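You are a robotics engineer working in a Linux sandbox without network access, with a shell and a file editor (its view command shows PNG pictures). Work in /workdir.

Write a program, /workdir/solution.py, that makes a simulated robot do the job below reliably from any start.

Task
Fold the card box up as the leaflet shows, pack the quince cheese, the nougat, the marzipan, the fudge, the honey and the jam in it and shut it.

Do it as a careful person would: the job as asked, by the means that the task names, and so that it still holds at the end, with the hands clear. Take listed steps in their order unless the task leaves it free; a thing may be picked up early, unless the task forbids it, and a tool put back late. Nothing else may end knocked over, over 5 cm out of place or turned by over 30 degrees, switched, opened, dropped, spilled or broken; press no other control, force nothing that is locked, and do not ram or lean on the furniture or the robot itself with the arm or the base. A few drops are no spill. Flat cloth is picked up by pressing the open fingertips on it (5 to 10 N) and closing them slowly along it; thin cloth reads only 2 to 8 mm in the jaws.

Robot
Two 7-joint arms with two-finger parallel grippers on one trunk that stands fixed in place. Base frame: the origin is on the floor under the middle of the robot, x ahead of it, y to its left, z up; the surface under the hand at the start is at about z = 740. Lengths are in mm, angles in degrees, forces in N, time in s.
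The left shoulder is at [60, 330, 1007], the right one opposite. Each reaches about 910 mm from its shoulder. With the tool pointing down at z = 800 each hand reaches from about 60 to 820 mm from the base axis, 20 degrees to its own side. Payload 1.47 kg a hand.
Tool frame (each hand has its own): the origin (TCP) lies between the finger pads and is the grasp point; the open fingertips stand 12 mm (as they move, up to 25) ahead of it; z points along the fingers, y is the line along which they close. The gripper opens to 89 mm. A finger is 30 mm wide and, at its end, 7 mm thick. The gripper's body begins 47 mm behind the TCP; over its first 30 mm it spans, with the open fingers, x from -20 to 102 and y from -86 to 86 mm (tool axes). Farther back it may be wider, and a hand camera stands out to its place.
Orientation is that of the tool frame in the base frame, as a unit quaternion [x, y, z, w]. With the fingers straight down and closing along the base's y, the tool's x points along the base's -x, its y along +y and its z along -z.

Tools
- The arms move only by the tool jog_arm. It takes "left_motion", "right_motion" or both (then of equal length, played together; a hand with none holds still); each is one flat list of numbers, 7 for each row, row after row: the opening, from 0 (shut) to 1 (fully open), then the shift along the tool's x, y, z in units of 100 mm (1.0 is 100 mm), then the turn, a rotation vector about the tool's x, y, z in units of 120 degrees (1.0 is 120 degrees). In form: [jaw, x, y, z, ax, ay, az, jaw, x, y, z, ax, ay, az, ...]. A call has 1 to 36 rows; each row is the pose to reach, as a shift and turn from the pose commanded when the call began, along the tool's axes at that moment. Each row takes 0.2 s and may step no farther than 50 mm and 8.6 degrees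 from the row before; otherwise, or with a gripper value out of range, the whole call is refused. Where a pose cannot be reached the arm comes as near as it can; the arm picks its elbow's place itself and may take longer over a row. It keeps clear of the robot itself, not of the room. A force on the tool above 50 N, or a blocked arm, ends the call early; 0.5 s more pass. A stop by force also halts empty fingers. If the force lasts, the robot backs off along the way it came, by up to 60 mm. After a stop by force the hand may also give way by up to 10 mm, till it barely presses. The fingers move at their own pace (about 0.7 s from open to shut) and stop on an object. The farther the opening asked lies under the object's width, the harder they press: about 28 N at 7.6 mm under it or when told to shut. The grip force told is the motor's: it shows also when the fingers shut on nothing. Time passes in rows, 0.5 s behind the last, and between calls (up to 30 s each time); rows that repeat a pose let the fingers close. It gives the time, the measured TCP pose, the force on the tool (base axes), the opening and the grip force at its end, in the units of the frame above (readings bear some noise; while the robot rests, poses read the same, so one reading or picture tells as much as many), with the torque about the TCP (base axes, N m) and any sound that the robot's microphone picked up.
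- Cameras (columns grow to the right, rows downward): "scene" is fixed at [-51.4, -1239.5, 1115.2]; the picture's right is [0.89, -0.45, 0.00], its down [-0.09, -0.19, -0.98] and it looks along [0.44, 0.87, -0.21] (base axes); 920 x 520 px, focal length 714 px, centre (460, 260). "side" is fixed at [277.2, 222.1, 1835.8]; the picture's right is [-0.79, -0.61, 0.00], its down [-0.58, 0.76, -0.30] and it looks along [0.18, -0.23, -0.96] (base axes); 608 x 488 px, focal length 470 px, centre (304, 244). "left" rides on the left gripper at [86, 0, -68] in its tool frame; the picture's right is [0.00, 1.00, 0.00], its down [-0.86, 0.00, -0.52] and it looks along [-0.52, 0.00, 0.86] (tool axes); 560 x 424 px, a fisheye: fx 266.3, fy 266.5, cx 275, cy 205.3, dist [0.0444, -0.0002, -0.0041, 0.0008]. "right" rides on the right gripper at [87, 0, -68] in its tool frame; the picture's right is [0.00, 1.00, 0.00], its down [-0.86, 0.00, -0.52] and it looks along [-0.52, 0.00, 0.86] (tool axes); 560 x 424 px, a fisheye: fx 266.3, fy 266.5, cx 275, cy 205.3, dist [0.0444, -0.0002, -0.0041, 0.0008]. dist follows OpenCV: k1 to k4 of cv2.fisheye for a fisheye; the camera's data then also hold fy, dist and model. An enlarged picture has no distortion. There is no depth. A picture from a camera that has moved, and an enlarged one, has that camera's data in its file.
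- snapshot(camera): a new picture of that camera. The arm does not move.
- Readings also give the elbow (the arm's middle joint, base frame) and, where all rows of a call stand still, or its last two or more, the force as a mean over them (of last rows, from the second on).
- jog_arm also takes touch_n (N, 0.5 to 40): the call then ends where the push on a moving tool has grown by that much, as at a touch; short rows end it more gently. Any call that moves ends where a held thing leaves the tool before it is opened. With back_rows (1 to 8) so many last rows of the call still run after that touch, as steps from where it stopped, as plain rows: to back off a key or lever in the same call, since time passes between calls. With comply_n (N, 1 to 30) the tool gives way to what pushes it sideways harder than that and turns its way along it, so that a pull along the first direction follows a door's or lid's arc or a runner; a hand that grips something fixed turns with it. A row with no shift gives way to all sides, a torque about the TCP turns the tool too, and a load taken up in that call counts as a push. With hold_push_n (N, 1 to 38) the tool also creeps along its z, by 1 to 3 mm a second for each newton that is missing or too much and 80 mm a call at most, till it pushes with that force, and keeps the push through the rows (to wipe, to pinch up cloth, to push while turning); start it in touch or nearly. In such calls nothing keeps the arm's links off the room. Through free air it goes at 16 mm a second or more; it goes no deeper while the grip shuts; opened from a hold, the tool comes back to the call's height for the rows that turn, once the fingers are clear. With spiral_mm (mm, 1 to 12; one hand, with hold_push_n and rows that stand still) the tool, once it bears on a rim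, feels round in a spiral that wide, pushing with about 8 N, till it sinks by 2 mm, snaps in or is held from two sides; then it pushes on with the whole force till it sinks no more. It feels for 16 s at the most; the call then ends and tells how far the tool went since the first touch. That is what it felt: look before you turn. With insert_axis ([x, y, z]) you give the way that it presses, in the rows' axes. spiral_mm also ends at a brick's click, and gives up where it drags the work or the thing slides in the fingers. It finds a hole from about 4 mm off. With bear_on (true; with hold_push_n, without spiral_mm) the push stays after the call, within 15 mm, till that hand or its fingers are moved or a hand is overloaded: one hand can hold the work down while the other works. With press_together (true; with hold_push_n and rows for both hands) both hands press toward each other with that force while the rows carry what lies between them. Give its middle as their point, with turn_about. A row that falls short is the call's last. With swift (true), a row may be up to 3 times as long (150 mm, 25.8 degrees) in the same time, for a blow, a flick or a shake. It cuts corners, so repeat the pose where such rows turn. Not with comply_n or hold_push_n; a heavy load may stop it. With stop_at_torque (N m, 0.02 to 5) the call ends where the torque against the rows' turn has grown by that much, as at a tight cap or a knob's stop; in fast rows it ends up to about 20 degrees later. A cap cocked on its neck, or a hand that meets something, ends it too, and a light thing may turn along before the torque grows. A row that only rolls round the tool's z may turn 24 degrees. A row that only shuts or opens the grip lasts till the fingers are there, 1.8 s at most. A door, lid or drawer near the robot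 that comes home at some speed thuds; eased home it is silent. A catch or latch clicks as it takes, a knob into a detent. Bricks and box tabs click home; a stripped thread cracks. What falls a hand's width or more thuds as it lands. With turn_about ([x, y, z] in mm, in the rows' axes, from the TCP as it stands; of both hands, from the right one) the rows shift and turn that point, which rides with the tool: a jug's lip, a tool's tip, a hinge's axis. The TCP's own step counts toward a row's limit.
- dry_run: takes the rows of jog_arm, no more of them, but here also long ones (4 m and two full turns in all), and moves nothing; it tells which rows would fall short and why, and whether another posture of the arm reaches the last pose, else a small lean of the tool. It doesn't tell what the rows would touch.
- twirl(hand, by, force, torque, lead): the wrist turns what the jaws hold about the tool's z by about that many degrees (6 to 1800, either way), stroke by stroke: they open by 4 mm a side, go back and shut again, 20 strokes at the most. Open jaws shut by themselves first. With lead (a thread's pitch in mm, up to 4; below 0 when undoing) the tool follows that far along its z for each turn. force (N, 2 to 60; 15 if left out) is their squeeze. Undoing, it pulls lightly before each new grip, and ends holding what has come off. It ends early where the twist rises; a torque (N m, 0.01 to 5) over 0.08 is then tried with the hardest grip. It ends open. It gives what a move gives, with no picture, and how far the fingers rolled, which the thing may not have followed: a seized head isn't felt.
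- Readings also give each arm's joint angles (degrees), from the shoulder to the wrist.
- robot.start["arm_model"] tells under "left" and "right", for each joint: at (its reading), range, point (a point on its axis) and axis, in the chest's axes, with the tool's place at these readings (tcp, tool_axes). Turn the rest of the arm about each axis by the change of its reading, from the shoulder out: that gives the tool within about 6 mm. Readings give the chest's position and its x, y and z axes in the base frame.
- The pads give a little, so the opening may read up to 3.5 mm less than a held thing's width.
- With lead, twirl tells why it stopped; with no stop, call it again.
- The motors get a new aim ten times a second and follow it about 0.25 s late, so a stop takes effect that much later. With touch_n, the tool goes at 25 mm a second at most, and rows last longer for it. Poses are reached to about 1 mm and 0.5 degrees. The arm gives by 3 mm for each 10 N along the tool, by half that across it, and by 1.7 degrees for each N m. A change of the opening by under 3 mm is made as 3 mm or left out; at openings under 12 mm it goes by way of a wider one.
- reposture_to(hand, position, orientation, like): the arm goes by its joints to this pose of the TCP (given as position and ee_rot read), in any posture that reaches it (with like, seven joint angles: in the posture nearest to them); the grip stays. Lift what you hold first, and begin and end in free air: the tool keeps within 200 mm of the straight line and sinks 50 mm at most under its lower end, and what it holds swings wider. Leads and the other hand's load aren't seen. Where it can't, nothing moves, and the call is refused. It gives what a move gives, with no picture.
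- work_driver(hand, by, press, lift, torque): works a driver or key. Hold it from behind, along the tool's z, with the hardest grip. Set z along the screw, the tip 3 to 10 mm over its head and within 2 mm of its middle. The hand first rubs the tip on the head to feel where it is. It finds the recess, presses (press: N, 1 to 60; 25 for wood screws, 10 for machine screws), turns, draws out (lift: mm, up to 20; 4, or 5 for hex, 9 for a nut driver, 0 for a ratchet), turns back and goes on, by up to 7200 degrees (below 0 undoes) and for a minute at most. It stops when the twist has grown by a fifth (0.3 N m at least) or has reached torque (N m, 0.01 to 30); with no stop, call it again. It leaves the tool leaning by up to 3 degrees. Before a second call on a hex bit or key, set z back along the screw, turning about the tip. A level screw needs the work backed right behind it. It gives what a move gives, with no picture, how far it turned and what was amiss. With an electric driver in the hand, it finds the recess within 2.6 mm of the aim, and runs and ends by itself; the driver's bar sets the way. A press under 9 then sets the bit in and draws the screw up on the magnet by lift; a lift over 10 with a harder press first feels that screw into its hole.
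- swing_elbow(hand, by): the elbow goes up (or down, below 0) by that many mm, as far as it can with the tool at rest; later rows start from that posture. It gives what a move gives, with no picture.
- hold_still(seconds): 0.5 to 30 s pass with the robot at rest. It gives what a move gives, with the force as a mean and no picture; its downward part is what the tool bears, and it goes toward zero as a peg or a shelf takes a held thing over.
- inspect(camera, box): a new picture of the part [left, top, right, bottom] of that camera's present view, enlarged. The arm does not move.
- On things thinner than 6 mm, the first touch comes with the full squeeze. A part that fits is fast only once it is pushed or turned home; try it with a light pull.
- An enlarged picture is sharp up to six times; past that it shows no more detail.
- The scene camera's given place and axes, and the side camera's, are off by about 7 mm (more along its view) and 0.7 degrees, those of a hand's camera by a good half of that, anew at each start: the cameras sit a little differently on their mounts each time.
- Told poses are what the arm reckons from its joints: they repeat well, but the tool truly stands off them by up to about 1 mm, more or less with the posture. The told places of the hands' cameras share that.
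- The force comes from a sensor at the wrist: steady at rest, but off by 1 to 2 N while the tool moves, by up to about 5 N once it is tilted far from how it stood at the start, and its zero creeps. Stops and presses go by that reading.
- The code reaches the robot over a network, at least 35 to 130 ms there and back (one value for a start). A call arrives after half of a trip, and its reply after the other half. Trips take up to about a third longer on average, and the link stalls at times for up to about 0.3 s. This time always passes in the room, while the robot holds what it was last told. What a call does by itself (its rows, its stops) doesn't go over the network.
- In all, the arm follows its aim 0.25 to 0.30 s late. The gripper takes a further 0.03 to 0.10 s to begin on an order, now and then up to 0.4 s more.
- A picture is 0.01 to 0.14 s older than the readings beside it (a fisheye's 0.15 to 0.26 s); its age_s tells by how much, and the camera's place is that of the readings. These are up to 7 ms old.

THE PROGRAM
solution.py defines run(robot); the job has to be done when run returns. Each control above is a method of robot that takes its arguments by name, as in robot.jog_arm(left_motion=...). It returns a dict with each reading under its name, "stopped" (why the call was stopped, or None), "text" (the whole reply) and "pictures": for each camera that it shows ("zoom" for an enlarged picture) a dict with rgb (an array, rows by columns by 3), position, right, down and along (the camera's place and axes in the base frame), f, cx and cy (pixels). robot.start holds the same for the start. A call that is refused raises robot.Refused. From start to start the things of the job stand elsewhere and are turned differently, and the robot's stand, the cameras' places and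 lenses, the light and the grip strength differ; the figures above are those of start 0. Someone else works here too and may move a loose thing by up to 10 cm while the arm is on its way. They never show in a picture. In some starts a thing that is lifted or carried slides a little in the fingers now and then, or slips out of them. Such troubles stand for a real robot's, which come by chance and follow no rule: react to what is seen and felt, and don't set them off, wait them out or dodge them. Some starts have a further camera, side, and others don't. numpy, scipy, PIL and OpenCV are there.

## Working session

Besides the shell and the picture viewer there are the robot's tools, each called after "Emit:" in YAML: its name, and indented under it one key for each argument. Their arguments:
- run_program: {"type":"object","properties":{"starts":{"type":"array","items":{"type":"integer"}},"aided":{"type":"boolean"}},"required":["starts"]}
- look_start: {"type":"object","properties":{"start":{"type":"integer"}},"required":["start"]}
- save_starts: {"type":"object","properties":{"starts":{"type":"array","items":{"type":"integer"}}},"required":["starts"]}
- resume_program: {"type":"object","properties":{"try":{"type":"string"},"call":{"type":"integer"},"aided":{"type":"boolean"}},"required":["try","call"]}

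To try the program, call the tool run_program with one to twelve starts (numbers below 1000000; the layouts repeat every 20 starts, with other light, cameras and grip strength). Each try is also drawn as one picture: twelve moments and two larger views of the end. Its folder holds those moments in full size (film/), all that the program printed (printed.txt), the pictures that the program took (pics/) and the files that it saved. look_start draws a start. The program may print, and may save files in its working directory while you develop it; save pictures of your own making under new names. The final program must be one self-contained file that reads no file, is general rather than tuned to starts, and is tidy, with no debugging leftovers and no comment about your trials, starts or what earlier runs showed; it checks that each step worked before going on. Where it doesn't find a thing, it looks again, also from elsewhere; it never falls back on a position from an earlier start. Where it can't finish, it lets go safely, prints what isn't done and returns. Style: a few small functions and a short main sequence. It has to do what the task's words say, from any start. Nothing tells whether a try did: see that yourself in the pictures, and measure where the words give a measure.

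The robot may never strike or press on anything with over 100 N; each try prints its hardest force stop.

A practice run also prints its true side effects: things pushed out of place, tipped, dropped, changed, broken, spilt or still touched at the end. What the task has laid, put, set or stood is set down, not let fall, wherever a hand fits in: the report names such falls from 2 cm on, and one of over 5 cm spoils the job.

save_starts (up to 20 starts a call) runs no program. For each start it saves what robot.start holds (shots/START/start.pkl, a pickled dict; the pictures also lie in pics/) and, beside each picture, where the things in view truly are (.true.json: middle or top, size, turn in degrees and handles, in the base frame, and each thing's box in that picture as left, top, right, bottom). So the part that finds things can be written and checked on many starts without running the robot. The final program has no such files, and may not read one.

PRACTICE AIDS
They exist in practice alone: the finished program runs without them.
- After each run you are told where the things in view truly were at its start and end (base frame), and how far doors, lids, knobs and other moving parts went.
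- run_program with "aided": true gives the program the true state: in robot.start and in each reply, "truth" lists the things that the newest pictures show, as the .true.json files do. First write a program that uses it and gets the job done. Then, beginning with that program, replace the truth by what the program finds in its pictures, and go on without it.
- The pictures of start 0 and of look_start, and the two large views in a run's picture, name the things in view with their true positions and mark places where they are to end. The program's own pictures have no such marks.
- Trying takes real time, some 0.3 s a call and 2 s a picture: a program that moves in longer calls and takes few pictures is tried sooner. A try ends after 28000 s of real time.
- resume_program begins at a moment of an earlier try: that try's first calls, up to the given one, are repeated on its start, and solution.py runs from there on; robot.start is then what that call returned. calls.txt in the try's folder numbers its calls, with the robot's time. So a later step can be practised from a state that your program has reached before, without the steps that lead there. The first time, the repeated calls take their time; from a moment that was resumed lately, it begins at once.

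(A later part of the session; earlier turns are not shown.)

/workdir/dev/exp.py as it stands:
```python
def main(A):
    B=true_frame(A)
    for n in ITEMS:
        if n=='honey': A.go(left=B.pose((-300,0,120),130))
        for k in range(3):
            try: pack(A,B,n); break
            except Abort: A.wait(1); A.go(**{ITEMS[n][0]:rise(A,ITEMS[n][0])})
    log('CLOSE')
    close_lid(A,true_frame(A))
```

View /workdir/tmp/m.png

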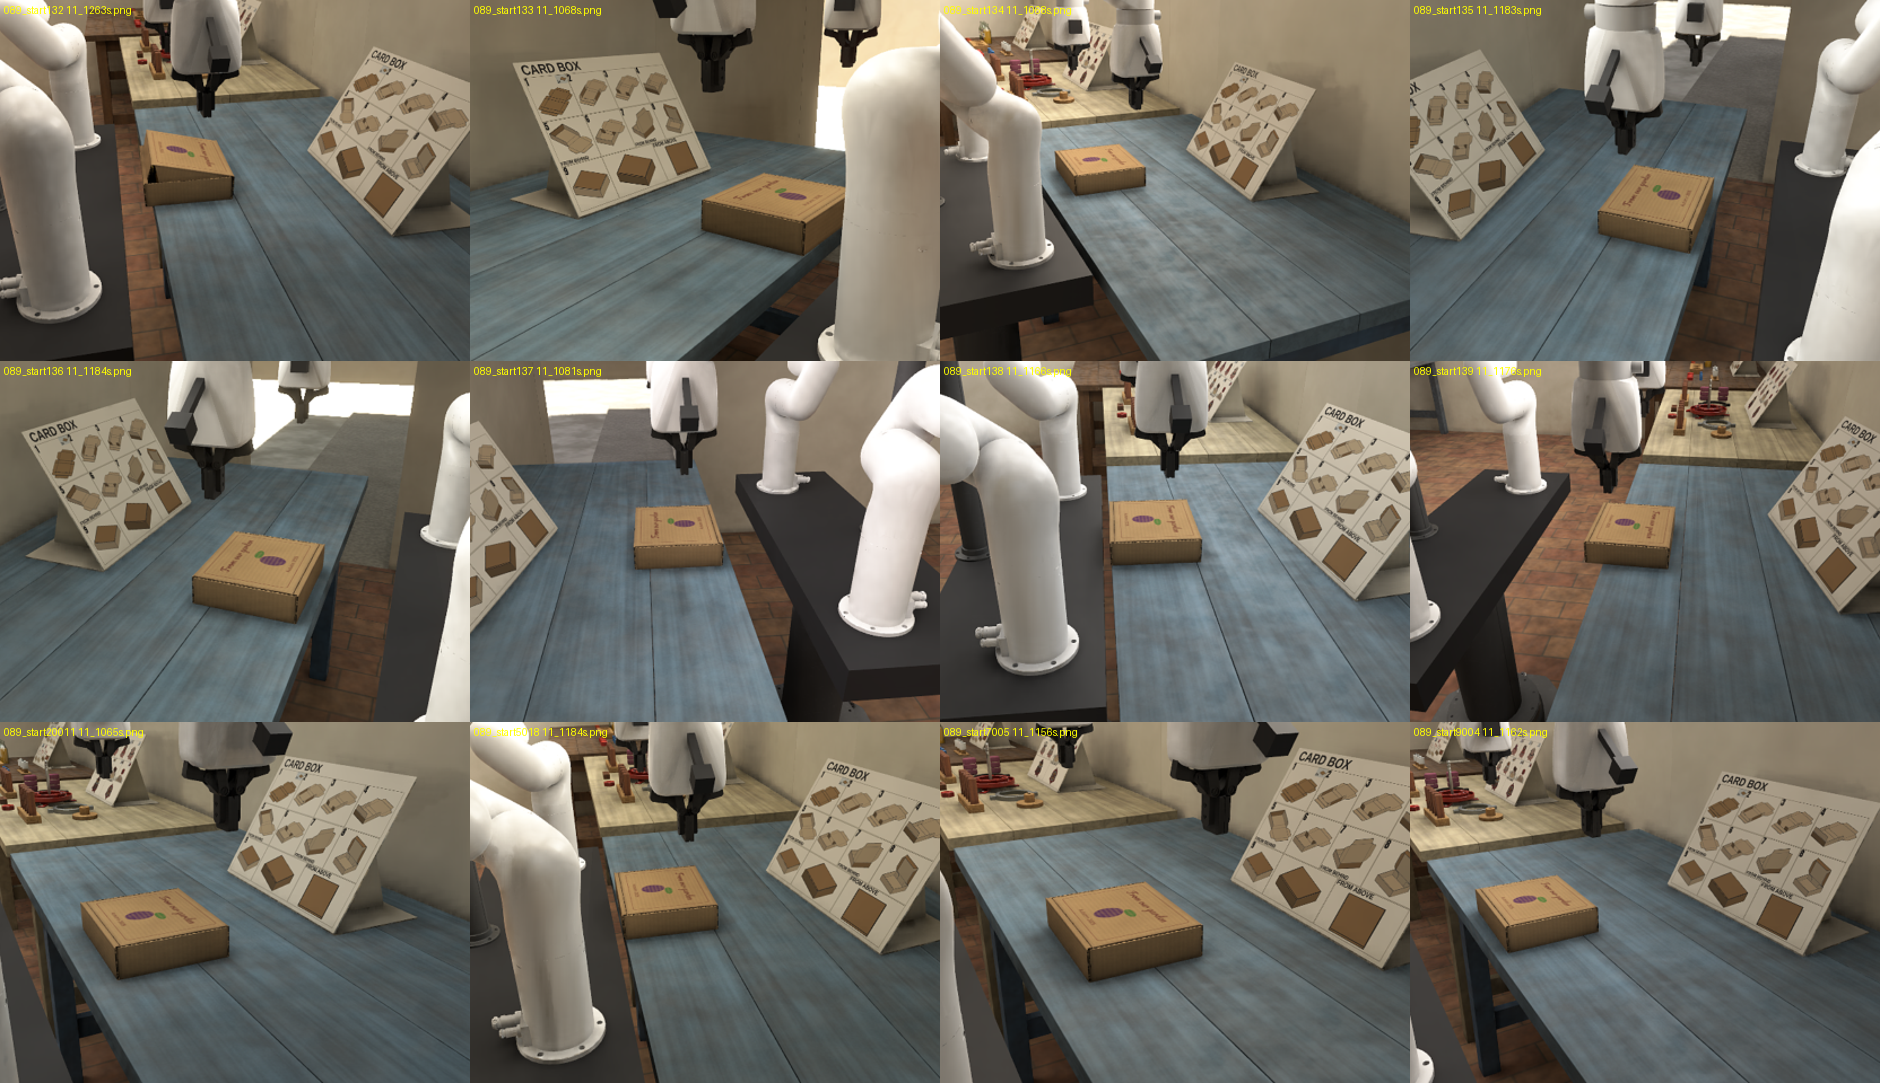

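```bash
cd /workdir; wc -l src/*.py; cat src/c_bench.py; sed -n 560,600p runs/089_start132/calls.txt | cut -c1-220
```

```text
  262 src/a_arms.py
  309 src/b_vision.py
  138 src/c_bench.py
  327 src/d_fold.py
  342 src/e_pack.py
   21 src/exp.py
  110 src/harness.py
    1 src/model.py
    1 src/state.py
 1511 total


# ---------------------------------------------------------------- the bench

MAP_STEP = 6
# Each hand's views of the table: fingertip place (x, y toward its own side, z) and yaw.
SURVEY = [(330, 430, 310, 40), (330, 130, 310, -10), (480, 120, 280, 90), (470, 150, 280, 180),
          (440, 40, 110, 270), (470, 250, 280, 270)]


class Bench:
    """The arms, and what their cameras have seen of the table, the box and the sweets."""

    def __init__(self, robot):
        self.arms = Arms(robot)
        self.cameras = {hand: Camera() for hand in SIDE}
        self.box = Frame(vec(470, -20, 740))
        self.sweets, self.packed, self.fallen = {}, set(), set()
        self.map = grid(self.box.origin, 750, MAP_STEP)
        self.room = self.near = self.far = None

    def place(self, x, y, yaw=0):
        return Frame(vec(x, y, self.box.origin[2]), yaw)

    @property
    def folding_place(self):
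        """The near panels lie well on the table or stand well out over it; flush with its edge they can't be lifted."""
        x = min(max(430, self.near + 115), self.far - 200)
        return self.place(max(x, self.near + 180) if x > self.near + 170 else min(x, self.near + 120), 0)

    @property
    def creasing_place(self):
        return self.place(self.folding_place.origin[0], -110)

    @property
    def packing_place(self):
        """The open lid points away from the robot; it has to be within reach and short of the leaflet."""
        return self.place(max(min(max(400, self.near + 105), self.far - 285, 435), self.near + 76), 20, -90)

    def picture(self, hand):
        self.arms.wait(0.5)
        return Picture(self.arms.robot.snapshot(camera=hand)['pictures'][hand], self.cameras[hand])

    def rest(self, hand, aside=250, z=250):
        """Takes the hand up and out to its own side, shut, with its camera on the box."""
        place = self.place(min(self.box.origin[0], 500), SIDE[hand] * aside)
        pose = place.pose(Z * z, SIDE[hand] * 270)
        if np.linalg.norm(pose.p - self.arms.aim[hand].p) > 5:
            self.arms.rise(hand, place.origin[2] + 150)
            self.arms.travel(hand, pose)

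    def withdraw(self, *place):
        """Rests both hands; the one that holds the card down goes last."""
        first, last = sorted(SIDE, key=lambda hand: -self.arms.aim[hand].push[2])
        if self.arms.presses(last) and self.arms.force(last)[2] < 8:
            self.arms.go({last: self.arms.aim[last]})
        self.rest(first, *place)
        self.rest(last, *place)

    def tour(self, shift=0):
        """Pictures of the whole table."""
        pictures = []
        self.withdraw()
        for hand, side in SIDE.items():
            for x, y, z, yaw in SURVEY:
                if z > 250 or not self.box.folds:
                    self.arms.travel(hand, self.place(x - shift, side * (y + shift), side * yaw).pose(Z * z))
                    pictures.append(self.picture(hand))
            self.rest(hand)
        return pictures

    def note_sweets(self, pictures, *names):
        """Keeps the best sighting in these pictures of each named sweet, or of all; returns the names seen."""
        best = {}
        for picture in pictures:
            for name, (score, frame) in spot_sweets(picture, self.box, self.fallen).items():
                if name in (names or SWEETS) and score > best.get(name, 0):
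                    best[name], self.sweets[name] = score, frame
        return set(best)

    def survey(self):
        """Finds the blank, the sweets and the free table, and learns how the cameras sit."""
        for shift in (0, 30, -30):
            pictures = self.tour(shift)
            rough = search_card(pictures[1::len(SURVEY)], self.box, 260, 64)
            self.box, share = fit_card(pictures, rough, cameras=list(self.cameras.values()))
            if share > 0.6 and self.note_sweets(pictures) == set(SWEETS):
                return self.map_table(pictures)
        raise Failed('the blank and the six sweets were not all found')

    def map_table(self, pictures):
        """Works out each place's distance from the table's edges and the leaflet, and where these stand."""
        faces = card_faces(self.box)
        views = [sample(picture.table | picture.covered(faces), picture.pixels(self.map)) for picture in pictures]
        top = cv2.morphologyEx((np.max(views, axis=0) > 0.5).astype(np.uint8), cv2.MORPH_OPEN, disc(2))
        labels = cv2.connectedComponents(cv2.morphologyEx(top, cv2.MORPH_CLOSE, disc(8)))[1]
        top = (labels == np.bincount(labels[labels > 0]).argmax()).astype(np.uint8)
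        x, y = self.map[:, 0, 0], self.map[0, :, 1]
        self.near = x[top[:, abs(y) < 520].mean(axis=1) > 0.7].min()
        self.far = x[top[:, abs(y - 60) < 260].mean(axis=1) > 0.97].max()
        top[x < self.near] = 0
        inside, outside = (cv2.distanceTransform(mask, cv2.DIST_L2, 5) for mask in (top, 1 - top))
        self.room = MAP_STEP * (inside - outside)

    def room_at(self, points):
        return sample(self.room, (points - self.map[0, 0])[None, :, 1::-1] / MAP_STEP, -99)[0]

    def look(self, creases=(), expected=None):
        """Rests the hands and measures where the box is and how far these creases are folded."""
        for place in ((250, 250), (200, 330), (330, 300)):
            self.withdraw(*place)
            pictures = [self.picture(hand) for hand in SIDE]
            guesses = [self.box] + ([replace(expected, folds=self.box.folds)] if expected else [])
            box, share = max((self.measure(pictures, guess, creases) for guess in guesses), key=lambda fit: fit[1])
            if share > 0.45:
                self.box = box
                return
        raise Failed('the box was not found')

    def measure(self, pictures, guess, creases):
        box = search_card(pictures, guess, 150, 48)
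        for crease in list(creases) * min(2, len(creases)):
            box = box.folded({crease: likeliest_fold(pictures, box, crease)})
        return fit_card(pictures, box, loose=list(creases))

    def attempt(self, action, done, creases=(), goal=None):
        """Acts and looks till `done(box)`. The action should leave `creases` at their angles, or the box at `goal`."""
        for _ in range(6):
            try:
                action(self.arms, self.box)
            except Failed as failure:
                print('Interrupted:', failure)
            self.box = self.box.folded(dict(creases))
            self.look(creases, goal)
            if done(self.box):
                self.box = self.box.folded(dict(creases))
                return
        raise Failed('a step did not work in six tries')
560 1102.8 s jog_arm
561 1108.4 s reposture_to
562 1109.6 s hold_still
563 1109.6 s snapshot
564 1110.7 s hold_still
565 1110.8 s snapshot
566 1113.6 s reposture_to
567 1115.3 s reposture_to
568 1117.8 s jog_arm
569 1119.8 s jog_arm
570 1123.6 s jog_arm
571 1127.3 s jog_arm
572 1129.0 s jog_arm
573 1131.6 s jog_arm
574 1132.4 s jog_arm
575 1134.8 s jog_arm
576 1137.8 s reposture_to
577 1139.2 s jog_arm
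578 1141.8 s jog_arm
579 1144.7 s reposture_to
580 1146.1 s jog_arm
581 1147.2 s hold_still
582 1147.3 s snapshot
583 1148.4 s hold_still
584 1148.5 s snapshot
585 1154.5 s reposture_to
586 1159.1 s jog_arm
587 1160.1 s jog_arm
588 1164.8 s reposture_to
589 1165.9 s hold_still
590 1166.0 s snapshot
591 1167.1 s hold_still
592 1167.2 s snapshot
593 1169.9 s reposture_to
594 1171.6 s reposture_to
595 1173.8 s jog_arm
596 1175.1 s jog_arm
597 1176.9 s jog_arm
598 1180.1 s jog_arm
599 1182.1 s jog_arm
600 1183.5 s jog_arm
```

```bash
cd /workdir; cat src/a_*.py; cat dev/mk dev/state.py src/harness.py; cat src/exp.py | head -60
```

```text
"""Fold the card box, pack the six sweets and shut the lid.

Places on the box are (u, v, z): u across it, v from its middle toward the lid, z over the table.
"""
import re
from contextlib import suppress
from dataclasses import dataclass, field, replace
from itertools import product

import cv2
import numpy as np
from scipy.optimize import least_squares
from scipy.spatial.transform import Rotation

U, V, Z = np.eye(3)
SIDE = {'left': 1, 'right': -1}
OPEN = 88.9
NO_PUSH = np.zeros(3)
POINTING_DOWN = np.diag([-1.0, 1.0, -1.0])


class Failed(Exception):
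    """A step did not work."""


class OutOfReach(Failed):
    """An arm came only near to its pose."""


# ---------------------------------------------------------------- geometry

def vec(*parts):
    return np.array(parts, float)


def cos_sin(degrees):
    return np.cos(np.radians(degrees)), np.sin(np.radians(degrees))


def turned(rotvec):
    return Rotation.from_rotvec(rotvec, degrees=True).as_matrix()


def arc(out, degrees):
    """The level direction `out`, swung up by that angle."""
    c, s = cos_sin(degrees)
    return out * c + Z * s


def finger_reach(opening):
    """How far the fingertips stand ahead of the TCP."""
    return np.sqrt(55 ** 2 - (opening / 2 - 9) ** 2) - 30


@dataclass
class Pose:
    """A hand's place, axes and opening, and the force that it is to exert there."""
    p: np.ndarray
    axes: np.ndarray
    opening: float
    push: np.ndarray = field(default_factory=NO_PUSH.copy)

    def shifted(self, by):
        return replace(self, p=self.p + by, push=NO_PUSH)

    def toward(self, other, part):
        turn = Rotation.from_matrix(self.axes.T @ other.axes).as_rotvec(degrees=True)
        return Pose(self.p + (other.p - self.p) * part, self.axes @ turned(turn * part),
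                    self.opening + (other.opening - self.opening) * part)


@dataclass
class Frame:
    """A place on the table and a heading; for the box also the angles of its creases, for a sweet its size."""
    origin: np.ndarray
    yaw: float = 0.0
    folds: dict = field(default_factory=dict)
    size: tuple = ()

    @property
    def axes(self):
        return turned(Z * self.yaw)

    def at(self, points):
        return self.origin + np.asarray(points, float) @ self.axes.T

    def local(self, points):
        return (points - self.origin) @ self.axes

    def gap(self, points, length, width, radius=0):
        """How far these points are outside a rectangle with round corners, seen from above; below 0 inside."""
        beyond = abs(self.local(points)[..., :2]) - (length / 2 - radius, width / 2 - radius)
        return np.linalg.norm(np.maximum(beyond, 0), axis=-1) + np.minimum(beyond.max(axis=-1), 0) - radius

    def folded(self, folds):
        return replace(self, folds={**self.folds, **folds})

    def toward(self, other, part):
        return replace(self, origin=self.origin + (other.origin - self.origin) * part,
                       yaw=self.yaw + (other.yaw - self.yaw) * part)

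    def pose(self, tip, yaw=0, lean=(0, 0), opening=0, pad=(0, 0, 0), push=NO_PUSH):
        """Fingertips at `tip`, or with `pad` only the finger on that side; the hand leans toward +u, +v."""
        axes = self.axes @ turned([-lean[1], lean[0], 0]) @ turned(Z * yaw) @ POINTING_DOWN
        finger = np.sign(axes[:, 1] @ self.axes @ pad)
        offset = vec(0, finger * opening / 2, finger_reach(opening))
        return Pose(self.at(tip) - axes @ offset, axes, opening, self.axes @ push)


# ---------------------------------------------------------------- arms

def other_hand(hand):
    return 'left' if hand == 'right' else 'right'


def shoulder(hand):
    return vec(60, 330 * SIDE[hand])


def shoulder_angle(hand, pose):
    ahead, aside = (pose.p - 250 * pose.axes[:, 2])[:2] - shoulder(hand)
    return np.degrees(np.arctan2(-SIDE[hand] * aside, ahead))


def wrist_angle(hand, pose):
    """About what the last joint reads in this pose; it ends at 175 degrees either way."""
    yaw = np.degrees(np.arctan2(pose.axes[1, 0] + pose.axes[0, 1], pose.axes[0, 0] - pose.axes[1, 1])) + 180
    return (shoulder_angle(hand, pose) + SIDE[hand] * yaw) % 360 - 180


class Arms:
    """Moves the hands through poses in the base frame, allowing for the arms' give."""

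    def __init__(self, robot):
        self.robot = robot
        self.reading = robot.start
        self.model = robot.start['arm_model']
        self.sent = {hand: self.measured(hand) for hand in SIDE}
        self.aim = dict(self.sent)
        self.clicks = 0

    def measured(self, hand):
        axes = Rotation.from_quat(self.reading[hand + '_ee_rot']).as_matrix()
        return Pose(vec(*self.reading[hand + '_position']), axes, self.reading[hand + '_gripper_width'])

    def force(self, hand):
        return vec(*self.reading[hand + '_ft_force'])

    def holds(self, hand):
        opening, force = self.reading[hand + '_gripper_width'], self.reading[hand + '_gripper_force']
        return opening > 1.5 and (force > 3 or opening > self.sent[hand].opening + 2)

    def give(self, hand, push):
        """How far the arm yields when it exerts this force."""
        model = self.model[hand]
        turns = np.subtract(self.reading[hand + '_joint angles'], model['at'])
        axes, shift, joints = np.eye(3), np.zeros(3), []
        for axis, point, turn in zip(np.array(model['axis']), np.array(model['point']), turns):
            joints.append((axes @ axis, axes @ point + shift))
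            step = turned(axis * turn)
            axes, shift = axes @ step, shift + axes @ (point - step @ point)
        tcp = axes @ model['tcp'] + shift
        levers = np.array([np.cross(axis, tcp - point) for axis, point in joints])
        return 1e-6 * levers.T @ levers @ push + push * min(0.26, 8.8 / (np.linalg.norm(push) + 1e-9))

    def rows(self, ways, speed):
        """Cuts the hands' ways, played together, into rows that hold a pose for each hand."""
        rows = [dict(self.sent)]
        for i in range(max(map(len, ways.values()))):
            start, end, count = rows[-1], dict(rows[-1]), 1
            for hand, way in ways.items():
                self.aim[hand] = pose = way[min(i, len(way) - 1)]
                end[hand] = pose.shifted(self.give(hand, pose.push))
                turn = np.degrees(Rotation.from_matrix(start[hand].axes.T @ pose.axes).magnitude())
                count = max(count, np.linalg.norm(end[hand].p - start[hand].p) / (0.2 * speed), turn / 8.4)
            count = int(np.ceil(count - 1e-6))
            rows += [{hand: start[hand].toward(end[hand], k / count) for hand in SIDE} for k in range(1, count + 1)]
        return rows[1:]

    def motion(self, hand, rows):
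        base, numbers = self.sent[hand], []
        for pose in (row[hand] for row in rows):
            turn = Rotation.from_matrix(base.axes.T @ pose.axes).as_rotvec(degrees=True)
            numbers += [np.clip(pose.opening / OPEN, 0, 1), *(pose.p - base.p) @ base.axes / 100, *turn / 120]
        return [float(number) for number in numbers]

    def go(self, ways, speed=200, touch=None, carrying=False):
        """Moves each named hand through its pose or poses. With `touch` (N), tells whether it met something."""
        rows = self.rows({hand: way if isinstance(way, list) else [way] for hand, way in ways.items()}, speed)
        hands = list(ways)
        while rows:
            part = rows[:36]
            orders = {hand + '_motion': self.motion(hand, part) for hand in hands}
            self.call(self.robot.jog_arm, **orders, **({'touch_n': touch} if touch else {}))
            stopped = self.reading['stopped'] or ''
            if not stopped and 'out of reach' not in self.reading['text']:
                self.sent, rows = dict(part[-1]), rows[36:]
                continue
            self.sent = {hand: self.stopped_at(hand, part[-1][hand].opening) for hand in SIDE}
            if 'left the tool' in stopped and not carrying:
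                rows, hands = rows[int(re.search(r'row (\d+)', stopped)[1]) - 1:], list(SIDE)
                rows = [{hand: self.sent[hand].toward(rows[0][hand], 0.5) for hand in SIDE}] + rows
                continue
            self.aim = {hand: replace(self.sent[hand], push=self.aim[hand].push * Z * 0.6) for hand in SIDE}
            if touch and 'changed by' in stopped:
                return True
            raise Failed(stopped) if stopped else OutOfReach('a pose is out of reach')
        return False

    def stopped_at(self, hand, opening):
        """The pose that the robot commands after a stop; a pressing hand still presses a little."""
        pose = replace(self.measured(hand), opening=opening)
        return pose.shifted(self.give(hand, -self.force(hand)) * self.presses(hand))

    def presses(self, hand):
        return self.aim[hand].push[2] < -8

    def call(self, control, **arguments):
        try:
            self.reading = control(**arguments)
        except self.robot.Refused as refusal:
            raise Failed(str(refusal))
        self.clicks += self.reading['text'].count('click')

    def travel(self, hand, pose):
        """Goes through free air to this pose, elbow up, and sets the opening there."""
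        like = [shoulder_angle(hand, pose), 0, 0, 120, 0, 60, np.clip(wrist_angle(hand, pose), -170, 170)]
        self.call(self.robot.reposture_to, hand=hand, position=pose.p.tolist(),
                  orientation=Rotation.from_matrix(pose.axes).as_quat().tolist(), like=vec(*like).tolist())
        there = self.measured(hand) if self.reading['stopped'] else pose
        self.sent[hand] = self.aim[hand] = replace(there, opening=self.sent[hand].opening)
        if self.reading['stopped']:
            raise Failed(self.reading['stopped'])
        if abs(self.measured(hand).opening - pose.opening) > 4:
            self.go({hand: pose})

    def swing(self, hand, pose):
        """A way to this pose that keeps off the shoulder and turns the way round that the wrist allows."""
        start = self.sent[hand]
        turn = SIDE[hand] * (wrist_angle(hand, pose) - shoulder_angle(hand, pose)
                             - wrist_angle(hand, start) + shoulder_angle(hand, start))
        unturned = replace(pose, axes=turned(-Z * turn) @ pose.axes)
        way = []
        for part in (0.2, 0.4, 0.6, 0.8):
            step = start.toward(unturned, part)
            out = vec(*step.p[:2] - shoulder(hand), 0)
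            way.append(Pose(step.p + out * max(0, 245 / np.linalg.norm(out) - 1),
                            turned(Z * turn * part) @ step.axes, step.opening))
        return way + [pose]

    def wait(self, seconds):
        self.call(self.robot.hold_still, seconds=seconds)

    def rise(self, hand, z):
        """Stops pushing, lets go of what the hand holds and goes straight up."""
        pose = self.aim[hand].shifted(0)
        way = [pose]
        if self.holds(hand):
            pose = replace(pose, opening=min(OPEN, self.measured(hand).opening + 14))
            way += [pose] * 4
        with suppress(OutOfReach):
            self.go({hand: way + [pose.shifted(Z * max(1, z - pose.p[2]))]})
#!/bin/bash
# mk [exp|dev|final]
cd /workdir; case ${1:-dev} in exp) cat src/[a-e]_*.py src/model.py src/harness.py src/state.py src/exp.py;; dev) cat src/[a-e]_*.py src/model.py src/harness.py;; final) cat src/[a-e]_*.py;; esac > solution.py; python3 -m py_compile solution.py
# state.py RUN_start CALL -> src/state.py (bench state saved at the LOOK with that call number)
import sys,base64,zlib
RUN,call=sys.argv[1],int(sys.argv[2])
exec(open('/workdir/dev/off.py').read())
f=f'/workdir/runs/{RUN}/states.pkl'
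if os.path.exists(f): s=pickle.load(open(f,'rb'))[call]
else:
    S=pickle.load(open(f'/workdir/runs/{RUN}/shots.pkl','rb')); k=[x for x in S if x[0]<=call][-2:]
    cams={x[2]:Camera(x[5][3],x[5][4]) for x in k}
    b=Bench.__new__(Bench); b.box=tbox(S[0][4]); b.map=grid(vec(470,-20,740),750,MAP_STEP)
    b.map_table([Picture(x[3],cams[x[2]]) for x in S[:12]]); T=k[-1][4]; x=k[-1][5]
    s=dict(box=(x[0].tolist(),float(x[1]),dict(x[2])),locked=set(),sweets={n:([*T[n]['centre'][:2],740.],float(T[n]['yaw']+90*(SWEETS[n][0]==BAR)),{}) for n in SWEETS},room=b.room.astype(np.int16),near=float(b.near),far=float(b.far),cams={h:(c.mount,c.table_tint) for h,c in cams.items()})
print({k:v for k,v in s.items() if k in('box','near','far','locked')})
open('/workdir/src/state.py','w').write('STATE='+repr(base64.b64encode(zlib.compress(pickle.dumps(s))).decode())+'\n')

# ---- dev harness
import sys, json, pickle, traceback
np.set_printoptions(precision=1, suppress=True, linewidth=220)
LOG=open('log.txt','w'); FULL=open('full.txt','w'); TRUTH={}; NOW={}; N=[0]; SHOTS=[]
def log(*a): print(*a,file=LOG,flush=True)
def fm(v,d=0): return '('+','.join(f'{x:.{d}f}' for x in v)+')'
SHORT={'left side':'Ls','right side':'Rs','left front ear':'Lfe','right front ear':'Rfe','left back ear':'Lbe','right back ear':'Rbe','front wall':'fw','wall top':'wt','inner wall':'iw','back wall':'bw','lid':'lid','lid flap':'flap','left lid wing':'Lw','right lid wing':'Rw'}
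def note(r):
    if r.get('truth'):
        NOW.clear(); NOW.update({t['name']:t for t in r['truth']}); TRUTH.update(NOW)
class Spy:
    def __init__(s,robot):
        s.r=robot; s.Refused=robot.Refused; s.start=dict(robot.start); s.start.setdefault('arm_model',MODEL); note(s.start)
    def __getattr__(s,name):
        def f(**k):
            N[0]+=1
            if BENCH and BENCH[0].arms.reading['time_s']>LIMIT[0]: raise RuntimeError('time cap')
            try: r=getattr(s.r,name)(**k)
            except s.Refused as e: log('REFUSED',name,str(e)[:200]); raise
            note(r); print(f'#{N[0]}',name,r['text'],file=FULL,flush=True)
            if name=='snapshot': SHOTS.append((N[0],where(),k['camera'],r['pictures'][k['camera']],dict(TRUTH),*[(b.box.origin,b.box.yaw,dict(b.box.folds),b.cameras[k['camera']].mount,b.cameras[k['camera']].table_tint) for b in BENCH if k['camera'] in SIDE]))
            return r
        return f
def where():
    st=[f for f in traceback.extract_stack() if f.name not in ('where','f','go','travel','wait','wrapped','state','snapshot','run','_run','<module>','rise','bend','picture','call') and f.filename==where.__code__.co_filename]
    return f'{st[-1].name}:{st[-1].lineno}' if st else '?'
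LAST={}
def state(A,tag=''):
    b=TRUTH.get('card box',{}); r=A.reading; a=[]
    for n,t in sorted(NOW.items()):
        if 'now' in t and abs(t['now']-LAST.get(n,0))>1.5: a.append(f"{SHORT.get(n[9:],n)}={t['now']:.0f}"); LAST[n]=t['now']
    e=''
    for h in SIDE:
        d=A.measured(h).p-A.aim[h].p; F=A.force(h); D=np.linalg.norm(A.measured(h).p-A.sent[h].p); q=r[h+'_joint angles']
        lim=[f'j{i+1}={q[i]:.0f}' for i,(lo,hi) in enumerate(A.model[h]['range']) if min(q[i]-lo,hi-q[i])<6]
        e+=f' {h[0].upper()}:'+(f'e{fm(d)}' if np.linalg.norm(d)>1.5 else '')+(f'F{fm(F)}' if np.linalg.norm(F)>1.5 else '')+f"w{r[h+'_gripper_width']:.0f}"+(f' D{D:.0f}' if D>24 else '')+''.join(' '+x for x in lim)
    snd=[l for l in r['text'].split('\n') if 'heard' in l or 'out of reach' in l]
    log(f"#{N[0]} t{r['time_s']:.0f} {where()}{tag} | {fm(b.get('centre',[0])[:2])}y{b.get('yaw',0):.0f}{' TILT%d'%b['tilt'] if b.get('tilt') else ''} {' '.join(a)} |{e}",(r['stopped'] or '')[:70],*[x[:170] for x in snd])
def spy_on(name):
    old=getattr(Arms,name)
    def wrapped(self,*a,**k):
        try: return old(self,*a,**k)
        finally:
            if not(name=='wait' and a[0]<=.5): state(self,{'go':'','travel':' T','wait':' W'}[name])
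    setattr(Arms,name,wrapped)
for _n in ('go','travel','wait'): spy_on(_n)
def zoom(A,name,P,w=400,cam='scene'):
    R=A.robot; sc=R.start.get('pictures',{}).get(cam) or R.snapshot(camera=cam)['pictures'][cam]
    d=np.array(P)-sc['position']; c=np.array([sc['cx'],sc['cy']])+sc['f']*np.array([d@sc['right'],d@sc['down']])/(d@sc['along']); h=w*sc['f']/np.linalg.norm(d)/2
    H,W=sc['rgb'].shape[:2]; a=W/H
    r=R.inspect(camera=cam,box=[max(0,c[0]-h),max(0,c[1]-h/a),min(W,c[0]+h),min(H,c[1]+h/a)])
    cv2.imwrite(f'z_{N[0]:03d}_{name}.png',r['pictures']['zoom']['rgb'][:,:,::-1])
def true_box(folds={}):
    b=TRUTH['card box']; return Frame(vec(*b['centre'][:2],740),b['yaw'],dict(folds))
LONG={v:k for k,v in SHORT.items()}
KEY={'front':'fw','rim':'wt','inner':'iw','back':'bw','lid':'lid','flap':'flap',('side',1):'Rs',('side',-1):'Ls',('wing',1):'Rw',('wing',-1):'Lw',('ear',1,-1):'Rfe',('ear',-1,-1):'Lfe',('ear',1,1):'Rbe',('ear',-1,1):'Lbe'}
BENCH=[]; LIMIT=[2000]
def boxline(b,which=()):
    t=TRUTH.get('card box'); s=f'box{fm(b.box.origin,1)}y{b.box.yaw:.1f}'
    if t: s+=f" err{fm(b.box.local(vec(*t['centre']))[:2],1)}"
    for k,a in b.box.folds.items():
        if k in which:
            s+=f' {KEY[k]}={a:.0f}'; t=NOW.get('card box '+LONG[KEY[k]])
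            if t: s+=f"/{t['now']:.0f}"
    return s
def after(cls,name,f):
    old=getattr(cls,name) if cls else globals()[name]
    def wrapped(*a,**k):
        r=old(*a,**k); f(r,*a); return r
    setattr(cls,name,wrapped) if cls else globals().__setitem__(name,wrapped)
SHARE=[0]
after(Bench,'__init__',lambda r,b,*a: BENCH.append(b))
after(None,'fit_card',lambda r,*a: SHARE.__setitem__(0,r[1]))
STATES={}
def plain(f): return (f.origin.tolist(),float(f.yaw),dict(f.folds),f.size)
def save(b): return dict(box=plain(b.box),sweets={n:plain(f) for n,f in b.sweets.items()},room=b.room.astype(np.int16),near=float(b.near),far=float(b.far),cams={h:(c.mount.copy(),c.table_tint) for h,c in b.cameras.items()},extra={k:set(v) for k,v in vars(b).items() if k in ('packed','fallen')})
def restore(robot):
    import base64,zlib
    s=pickle.loads(zlib.decompress(base64.b64decode(STATE))); b=Bench(robot); F=lambda t: Frame(vec(*t[0]),*t[1:])
    b.box=F(s['box']); b.sweets={n:F(t) for n,t in s['sweets'].items()}; b.room=s['room'].astype(np.float32); b.near=s['near']; b.far=s['far']
    for h,(m,t) in s['cams'].items(): b.cameras[h].mount=m; b.cameras[h].table_tint=t
    for n,f in b.sweets.items(): f.size=f.size or SWEETS[n][0]
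    vars(b).update(s.get('extra',{}))
    for h in SIDE:
        if b.arms.sent[h].opening<2: b.arms.sent[h].opening=b.arms.aim[h].opening=0
    return b
def looked(r,b,*a):
    log('LOOK',f'#{N[0]} {SHARE[0]:.2f}',boxline(b,a[0] if a else ())); STATES[N[0]]=save(b); pickle.dump(STATES,open('states.pkl','wb'))
after(Bench,'look',looked)
after(Bench,'survey',lambda r,b: log('SURVEY',f'{SHARE[0]:.2f}',boxline(b),b.near,b.far,*[fm(c.mount,1) for c in b.cameras.values()]))
def sweetline(r,b,*a):
    s=''
    for n in r:
        f=b.sweets[n]; t=TRUTH.get(n); s+=f' {n[:3]}{fm(f.origin[:2])}y{f.yaw:.0f}'+(' EDGE' if f.size!=SWEETS[n][0] else '')+(f' tilt{t["tilt"]}' if t and t.get('tilt') else '')
        if t: s+='e'+fm((vec(*t['centre'])-f.origin)[:2])+('' if SWEETS[n][0]==TIN else f"{(t['yaw']+90*(SWEETS[n][0]==BAR)-f.yaw+90)%180-90:+.0f}")
    log('SWEETS',f'#{N[0]}',s)
after(Bench,'note_sweets',sweetline)
after(None,'sight',lambda g,b,*a: log('GRASP',g.name,g.hand,f'yaw{g.frame.yaw:.0f} w{g.width} lean{g.lean} slack{g.slack} aside{g.aside} room{finger_room(b,g):.0f} awk{awkwardness(b,g):.0f}',fm(b.box.local(g.frame.origin))))
_print=print
def print(*a,**k):
    _print(*a,**k)
    if not k:
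        log('PRINT',*a)
        if BENCH: zoom(BENCH[0].arms,'print',BENCH[0].box.at((0,30,40)),700)
_run=globals().get('run')
def run(robot):
    try: (globals().get('experiment') or _run)(Spy(robot))
    except Exception: log('EXC',traceback.format_exc()[-900:])
    finally: pickle.dump([s for s in SHOTS if s[2] in SIDE],open('shots.pkl','wb'))
def press_tabs(arms, box):
    def go(*stages):
        LAST.clear(); LAST.update({n:t['now'] for n,t in TRUTH.items() if 'now' in t and 'inner' not in n and 'top' not in n and 'front wall' not in n})
        arms.go({'right': [box.pose((0, inward - 91.5, z), 180, opening=opening) for inward, z, opening in stages]}, 30)

    clicks = arms.clicks
    go((10, 20, 27))
    for _ in range(3):
        go((12, 12, 31), (12, 5, 31), *[(10, 6, 22)] * 2, *[(9, 7, 0)] * 3)
        for z in (10, 13, 16, 19):
            go(*[(arms.measured('right').opening / 2 - 3, z, 0)] * 2)
            if arms.measured('right').opening < 20: break
        for z in (13, 10, 10):
            go(*[(arms.measured('right').opening / 2 - 3, z, 0)] * 2)
        go(*[(3, 10, 14)] * 3, *[(3, 10, 18)] * 2)
        if arms.clicks > clicks:
            break
    go(*[(3, 14, 30)] * 2)
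def experiment(robot):
    b=restore(robot); LAST.clear()
    roll_front(b.arms,b.box)
```

```bash
cd /workdir; cat dev/flapang.py; cat dev/off.py; cat runs/089_start132/printed.txt; grep -n "flap" src/d_fold.py src/b_vision.py; ls runs | tr '\n' ' ' | cut -c1-1500
```

```text
import sys, json, glob, os
sys.path.insert(0,'/workdir')
import importlib.util
spec=importlib.util.spec_from_file_location('sol','/workdir/runs/089_start132/solution.py'); S=importlib.util.module_from_spec(spec); sys.modules['sol']=S; spec.loader.exec_module(S)
import numpy as np, cv2
from dataclasses import replace
def load(p,cams):
    d=json.load(open(p[:-4]+'.json')); d={k:(np.array(v) if isinstance(v,list) else v) for k,v in d.items()}; d['rgb']=cv2.imread(p)[:,:,::-1]
    return S.Picture(d,cams['left' if 'left' in p else 'right'])
run=sys.argv[1]; P=sorted(p for p in glob.glob(f'/workdir/runs/{run}/pics/*.png') if not os.path.basename(p).startswith('000'))
cams={h:S.Camera() for h in S.SIDE}
pics=[load(p,cams) for p in P[:12]]
box=S.Frame(S.vec(470,-20,740)); rough=S.search_card(pics[1::6],box,260,64); box,share=S.fit_card(pics,rough,cameras=list(cams.values()))
num=lambda p:int(os.path.basename(p)[:3])
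pairs=[(a,b) for a,b in zip(P,P[1:]) if 'left' in a and 'right' in b and num(b)-num(a)<=3 and num(a)>340]
folds={**{k:90 for k in [('side',1),('side',-1),('ear',1,-1),('ear',-1,-1),'front','rim','inner']},('ear',1,1):93,('ear',-1,1):93,('wing',1):63,('wing',-1):63}
out=[]
for a,b in pairs:
    pp=[load(a,cams),load(b,cams)]; x=pp[0].data['position'][0]
    best=None
    for y,yaw,back in ((-110,0,0),(-110,0,37),(20,-90,37)):
        g=S.Frame(S.vec(x,y,740),yaw,{**folds,'flap':97,'back':back,'lid':6*(back>0)})
        g=S.search_card(pp,g,120,8); g,sh=S.fit_card(pp,g,loose=['flap']+['back','lid']*(back>0))
        if best is None or sh>best[0]: best=(sh,g)
    sh,g=best
    if sh>0.6: out.append(f"{num(a)}:{g.folds['flap']:.0f}" + (f"(b{g.folds['back']:.0f},l{g.folds['lid']:.0f})" if g.folds['back'] else ''))
print(run,' '.join(out))
import sys,pickle,glob,os,time
os.chdir('/workdir/tmp')
exec(''.join(open(f).read() for f in sorted(glob.glob('/workdir/src/[a-e]_*.py'))))
np.set_printoptions(precision=1,suppress=True,linewidth=220)
def load(run):
    S=pickle.load(open(f'/workdir/runs/{run}/shots.pkl','rb')); cams={h:Camera() for h in SIDE}
    return S,cams,[Picture(s[3],cams[s[2]]) for s in S]
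def tbox(T):
    b=T['card box']; yaw=b['yaw']
    return Frame(vec(*b['centre'][:2],740),yaw)
def draw(p,box,reach=3):
    im=cv2.resize(p.data['rgb'][:,:,::-1],None,fx=1,fy=1).copy(); f,sp,n,_=card_edges(p,box,reach)
    for q in p.pixels(np.vstack(card_faces(box)[1::2])): 
        if abs(q).max()<2000: cv2.circle(im,tuple(q.round().astype(int)),0,(0,0,255))
    for q in sp: cv2.circle(im,tuple(q.round().astype(int)),1,(0,255,0),-1)
    return im
def sheet(ims,n=4,k=1):
    ims=list(ims); ims+=[ims[0]*0]*(-len(ims)%n); cv2.imwrite('m.png',cv2.resize(np.vstack([np.hstack(ims[i:i+n]) for i in range(0,len(ims),n)]),None,fx=k,fy=k,interpolation=cv2.INTER_AREA))
def believed(s): return Frame(s[5][0],s[5][1],s[5][2])
def withcam(s): return Picture(s[3],Camera(s[5][3],s[5][4]))
def classes(p): return np.dstack([p.table*255,p.lit*90,p.card*255]).astype(np.uint8)
Interrupted: stopped in row 2 (left hand): the held thing left the tool; the commanded pose is now the measured one
Interrupted: stopped in row 7 (left hand): the held thing left the tool; the commanded pose is now the measured one
Interrupted: stopped in row 3 (right hand): the force on the tool passed its limit at 50 N (the readings are from after the stop); the commanded pose is now the measured one
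Stopped, because the lid did not go home. Not done: shutting the box
src/d_fold.py:241:def fold_flap(arms, box):
src/d_fold.py:242:    """Lifts the lid's flap, then bends it far over with shut fingers, so that it springs back to just past upright."""
src/d_fold.py:245:        tip = flap.hinge + radius * arc(V, angle) + (Z - normal) * CARD / 2 + 15 * V
src/d_fold.py:249:    flap = Flap(arms, box, pin, vec(0, 315.5, 0), V, 43, 'left', 180)
src/d_fold.py:250:    flap.stand_up(box.folds.get('flap', 0), 24)
src/d_fold.py:251:    flap.bend((90, 32, 15, 5), (112, 32, 15, 8))
src/d_fold.py:252:    flap.bend((100, 32, 15, 2), (80, 32, 15, 2), (45, 34, 12, 0), speed=80)
src/d_fold.py:256:    flap.go([shut_behind(angle, 3) for angle in range(45, 155, 20)] + [shut_behind(165, 6)])
src/d_fold.py:258:    flap.go([shut_behind(angle) for angle in (145, 125, 105, 85, 70)], 100)
src/d_fold.py:262:    """Lifts the lid by its flap, then pushes it over from below, so that the back wall stays well up."""
src/d_fold.py:265:    def at_flap(angle, opening, up=16, pull=0):
src/d_fold.py:275:        arms.travel('left', at_flap(0, 0, 110))
src/d_fold.py:276:        arms.go({'left': [at_flap(0, 30, 80), at_flap(0, 30), *[at_flap(0, 0)] * 4]})
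src/d_fold.py:278:            raise Failed('the flap was missed')
src/d_fold.py:279:        arms.go({'left': [at_flap(angle, 0, pull=3) for angle in range(8, 49, 8)]}, 120)
src/d_fold.py:281:        arms.go({'left': [*[at_flap(angle, 0) for angle in (38, 30, 22, 14)],
src/d_fold.py:282:                          *[at_flap(14, 40)] * 3, at_flap(14, 40, 55)]}, 150)
src/d_fold.py:325:    crease(bench, fold_flap, 'flap', 97, 88)
src/b_vision.py:18:        'flap': ('lid', (0, 315.5), V, both_sides((97.5, 315.5), (85.5, 359))),
002_start10 003_start17 004_start10 005_start10 006_start10 007_start10 008_start10 009_start10 010_start10 011_start10 012_start10 013_start10 014_start10 015_start10 016_start11 017_start11 018_start11 019_start11 020_start11 021_start11 022_start11 023_start11 024_start11 025_start11 026_start11 027_start11 028_start11 029_start11 030_start11 031_start11 032_start11 033_start11 034_start11 035_start11 036_start11 037_start11 038_start11 039_start11 040_start11 041_start11 042_start11 043_start11 044_start11 045_start11 046_start11 047_start11 048_start11 049_start11 050_start11 051_start11 052_start11 053_start11 054_start11 055_start11 056_start11 057_start11 058_start1 058_start18 058_start2 058_start9 059_start0 059_start11 060_start0 060_start11 061_start11 062_start11 063_start11 064_start0 064_start18 065_start21 065_start24 065_start29 065_start39 069_start21 069_start26 069_start44 069_start45 070_start44 071_start44 072_start44 073_start44 074_start44 075_start44 076_start44 077_start44 078_start22 078_start28 078_start32 078_start43 078_start50 078_start67 079_start36 079_start45 079_start54 079_start55 079_start60 079_start61 079_start66 079_start73 079_start77 079_start78 080_start80 080_start81 080_start84 080_start85 080_start86 080_start89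 080_start91 080_start92 080_start95 080_start96 080_start98 080_start99 081_start102 081_start103 081_start105 081_start107 081_start108 081_start110 081_start113 081_start115 081_start116 081_start117 081_start118 081_sta
```

```bash
cd /workdir; sed -n 195,327p src/d_fold.py
```

```text
        c, s = cos_sin(lean)
        return wall.pad(-outer, z - (inner - outer) * s / c, lean, vec(0, *push), (inner - outer) / c)

    pin = pin_down(arms, box, 'left', (0, 60), 28, 32)
    wall = Flap(arms, box, pin, vec(0, -91.5, 0), -V, 55, 'right', 180, 86)
    angle = min(box.folds.get('front', 0), 55)
    if angle < 30:
        wall.approach(40)
        wall.lift(18, top=62)
    else:
        wall.approach(55 * cos_sin(angle)[0] - 38)
        wall.bend((angle - 10, 36, 5, 0), (70, 44, 8, 4))
    wall.go([wall.pad(15, 46, 12, vec(0, 5, 1)), wall.pad(5, 44, 20, 5 * V),
             *[wall.pad(5, 44, lean, 4 * V) for lean in (32, 45, 58)],
             *[wall.pad(5, 44, 58, 4 * V, opening) for opening in (76, 68, 68, 68, 68)]])
    for stage in ((-5, 34, 82, 44, (3, 0)), (-5, 36, 70, 33, (3, -2)), (-5, 35, 60, 24, (2, -4)),
                  (-4, 32, 50, 14, (2, -5)), (-3, 25, 38, 4, (2, -5)), (-2, 16, 26, 0, (1, -3))):
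        wall.go([span(*stage)], 40)
    press_tabs(arms, box)


def press_tabs(arms, box):
    """Pinches the double wall low down, draws the tabs up over the floor and eases off, till they click home."""
    def go(*stages):
        arms.go({'right': [box.pose((0, inward - 91.5, z), 180, opening=opening) for inward, z, opening in stages]}, 30)

    clicks = arms.clicks
    go((10, 20, 27))
    for _ in range(6):
        go((12, 12, 31), (12, 5, 31), *[(10, 6, 22)] * 2, *[(9, 7, 0)] * 3,
           *[(11 - z / 4, z, 0) for z in (*range(8, 17), 16, 16)], *[(5, z, 0) for z in (14, 12, 10, 10)])
        go(*[(3, 10, 14)] * 3, *[(3, 10, 18)] * 2)
        if arms.clicks > clicks:
            break
    go(*[(3, 14, 30)] * 2)


def fold_wing(arms, box, s):
    pin = pin_down(arms, box, 'right', (-s * 55, 200), -25, 29)
    wing = Flap(arms, box, pin, vec(s * 102, 245, 0), s * U, 42.5, 'left', 270)
    wing.stand_up(box.folds.get(('wing', s), 0), 21)
    wing.bend((90, 29, 15, 5), (112, 29, 15, 8))
    arms.wait(2)
    wing.bend((100, 29, 15, 2), (80, 29, 15, 2), (45, 33, 12, 0), speed=80)


def fold_flap(arms, box):
    """Lifts the lid's flap, then bends it far over with shut fingers, so that it springs back to just past upright."""
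    def shut_behind(angle, force=0, radius=35):
        normal = arc(V, angle + 90)
        tip = flap.hinge + radius * arc(V, angle) + (Z - normal) * CARD / 2 + 15 * V
        return box.pose(tip, 270, (0, 8), push=force * normal)

    pin = pin_down(arms, box, 'right', (0, 185), -30, 33)
    flap = Flap(arms, box, pin, vec(0, 315.5, 0), V, 43, 'left', 180)
    flap.stand_up(box.folds.get('flap', 0), 24)
    flap.bend((90, 32, 15, 5), (112, 32, 15, 8))
    flap.bend((100, 32, 15, 2), (80, 32, 15, 2), (45, 34, 12, 0), speed=80)
    arms.rise('left', box.origin[2] + 110)
    beside = shut_behind(20, radius=52)
    arms.go({'left': [beside.shifted(70 * Z), beside]})
    flap.go([shut_behind(angle, 3) for angle in range(45, 155, 20)] + [shut_behind(165, 6)])
    arms.wait(7)
    flap.go([shut_behind(angle) for angle in (145, 125, 105, 85, 70)], 100)


def raise_lid(arms, box):
    """Lifts the lid by its flap, then pushes it over from below, so that the back wall stays well up."""
    hinge = vec(0, 91.5, CARD / 2)

    def at_flap(angle, opening, up=16, pull=0):
        tip = hinge + 224 * arc(V, angle) + up * arc(V, angle + 97)
        return box.pose(tip, 180, (0, -angle - 7), opening, push=pull * (arc(V, angle) + 0.4 * arc(V, angle + 90)))

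    def under(tip, lean=50):
        return box.pose(tip, 180, (0, lean), 86, V)

    take_front(arms, box, 15)
    start = box.folds.get('back', 0)
    if start < 10:
        arms.travel('left', at_flap(0, 0, 110))
        arms.go({'left': [at_flap(0, 30, 80), at_flap(0, 30), *[at_flap(0, 0)] * 4]})
        if not arms.holds('left'):
            raise Failed('the flap was missed')
        arms.go({'left': [at_flap(angle, 0, pull=3) for angle in range(8, 49, 8)]}, 120)
        arms.wait(3)
        arms.go({'left': [*[at_flap(angle, 0) for angle in (38, 30, 22, 14)],
                          *[at_flap(14, 40)] * 3, at_flap(14, 40, 55)]}, 150)
    else:
        arms.travel('left', under((0, 380, 200), 10))
    arms.go({'left': [under((0, 360, 100), 10), *[under((0, v, z), 45) for v, z in ((350, 40), (335, 14), (298, 14))]]})
    arms.go({'left': [*[under(hinge + 207 * arc(V, angle), 45) for angle in range(14, 45, 10)],
                      *[under(hinge + 205 * arc(V, angle)) for angle in range(54, 95, 10)],
                      under(hinge + 203 * arc(V, 105))]}, 120)
    arms.wait(7)
    arms.go({'left': [*[under(hinge + 205 * arc(V, angle)) for angle in range(95, 54, -10)],
                      under(hinge + 290 * arc(V, 50)), box.pose((0, 360, 220), 180, (0, 10), 60)]}, 150)


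def crease(bench, action, name, expected, least, *which):
    """Folds one crease, till it rests at `least` degrees or more."""
    bench.attempt(lambda arms, box: action(arms, box, *which), lambda box: box.folds[name] >= least, {name: expected})


def slide(bench, action, goal):
    if not is_at(bench.box, goal):
        bench.attempt(lambda arms, box: action(arms, box, goal), lambda box: is_at(box, goal), goal=goal)


def latch_front(bench):
    wall, clicks = dict.fromkeys(['front', 'rim', 'inner'], 90), bench.arms.clicks
    bench.attempt(roll_front, lambda box: bench.arms.clicks > clicks and box.folds['front'] > 60, wall)
    bench.box = bench.box.folded(dict.fromkeys(bench.box.folds, 90))


def fold_tray(bench):
    for s in (1, -1):
        crease(bench, fold_side, ('side', s), 86, 70, s)
    for s in (1, -1):
        crease(bench, fold_front_ear, ('ear', s, -1), 80, 45, s)
    crease(bench, fold_inner_wall, 'rim', 65, 45)
    latch_front(bench)
    for s in (1, -1):
        crease(bench, fold_back_ear, ('ear', s, 1), 93, 45, s)


def fold_lid(bench):
    slide(bench, slide_box, bench.creasing_place)
    for s in (1, -1):
        crease(bench, fold_wing, ('wing', s), 63, 45, s)
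    crease(bench, fold_flap, 'flap', 97, 88)
    bench.attempt(raise_lid, lambda box: box.folds['back'] >= 25, {'back': 37, 'lid': 6})
    slide(bench, slide_box, bench.packing_place)
```

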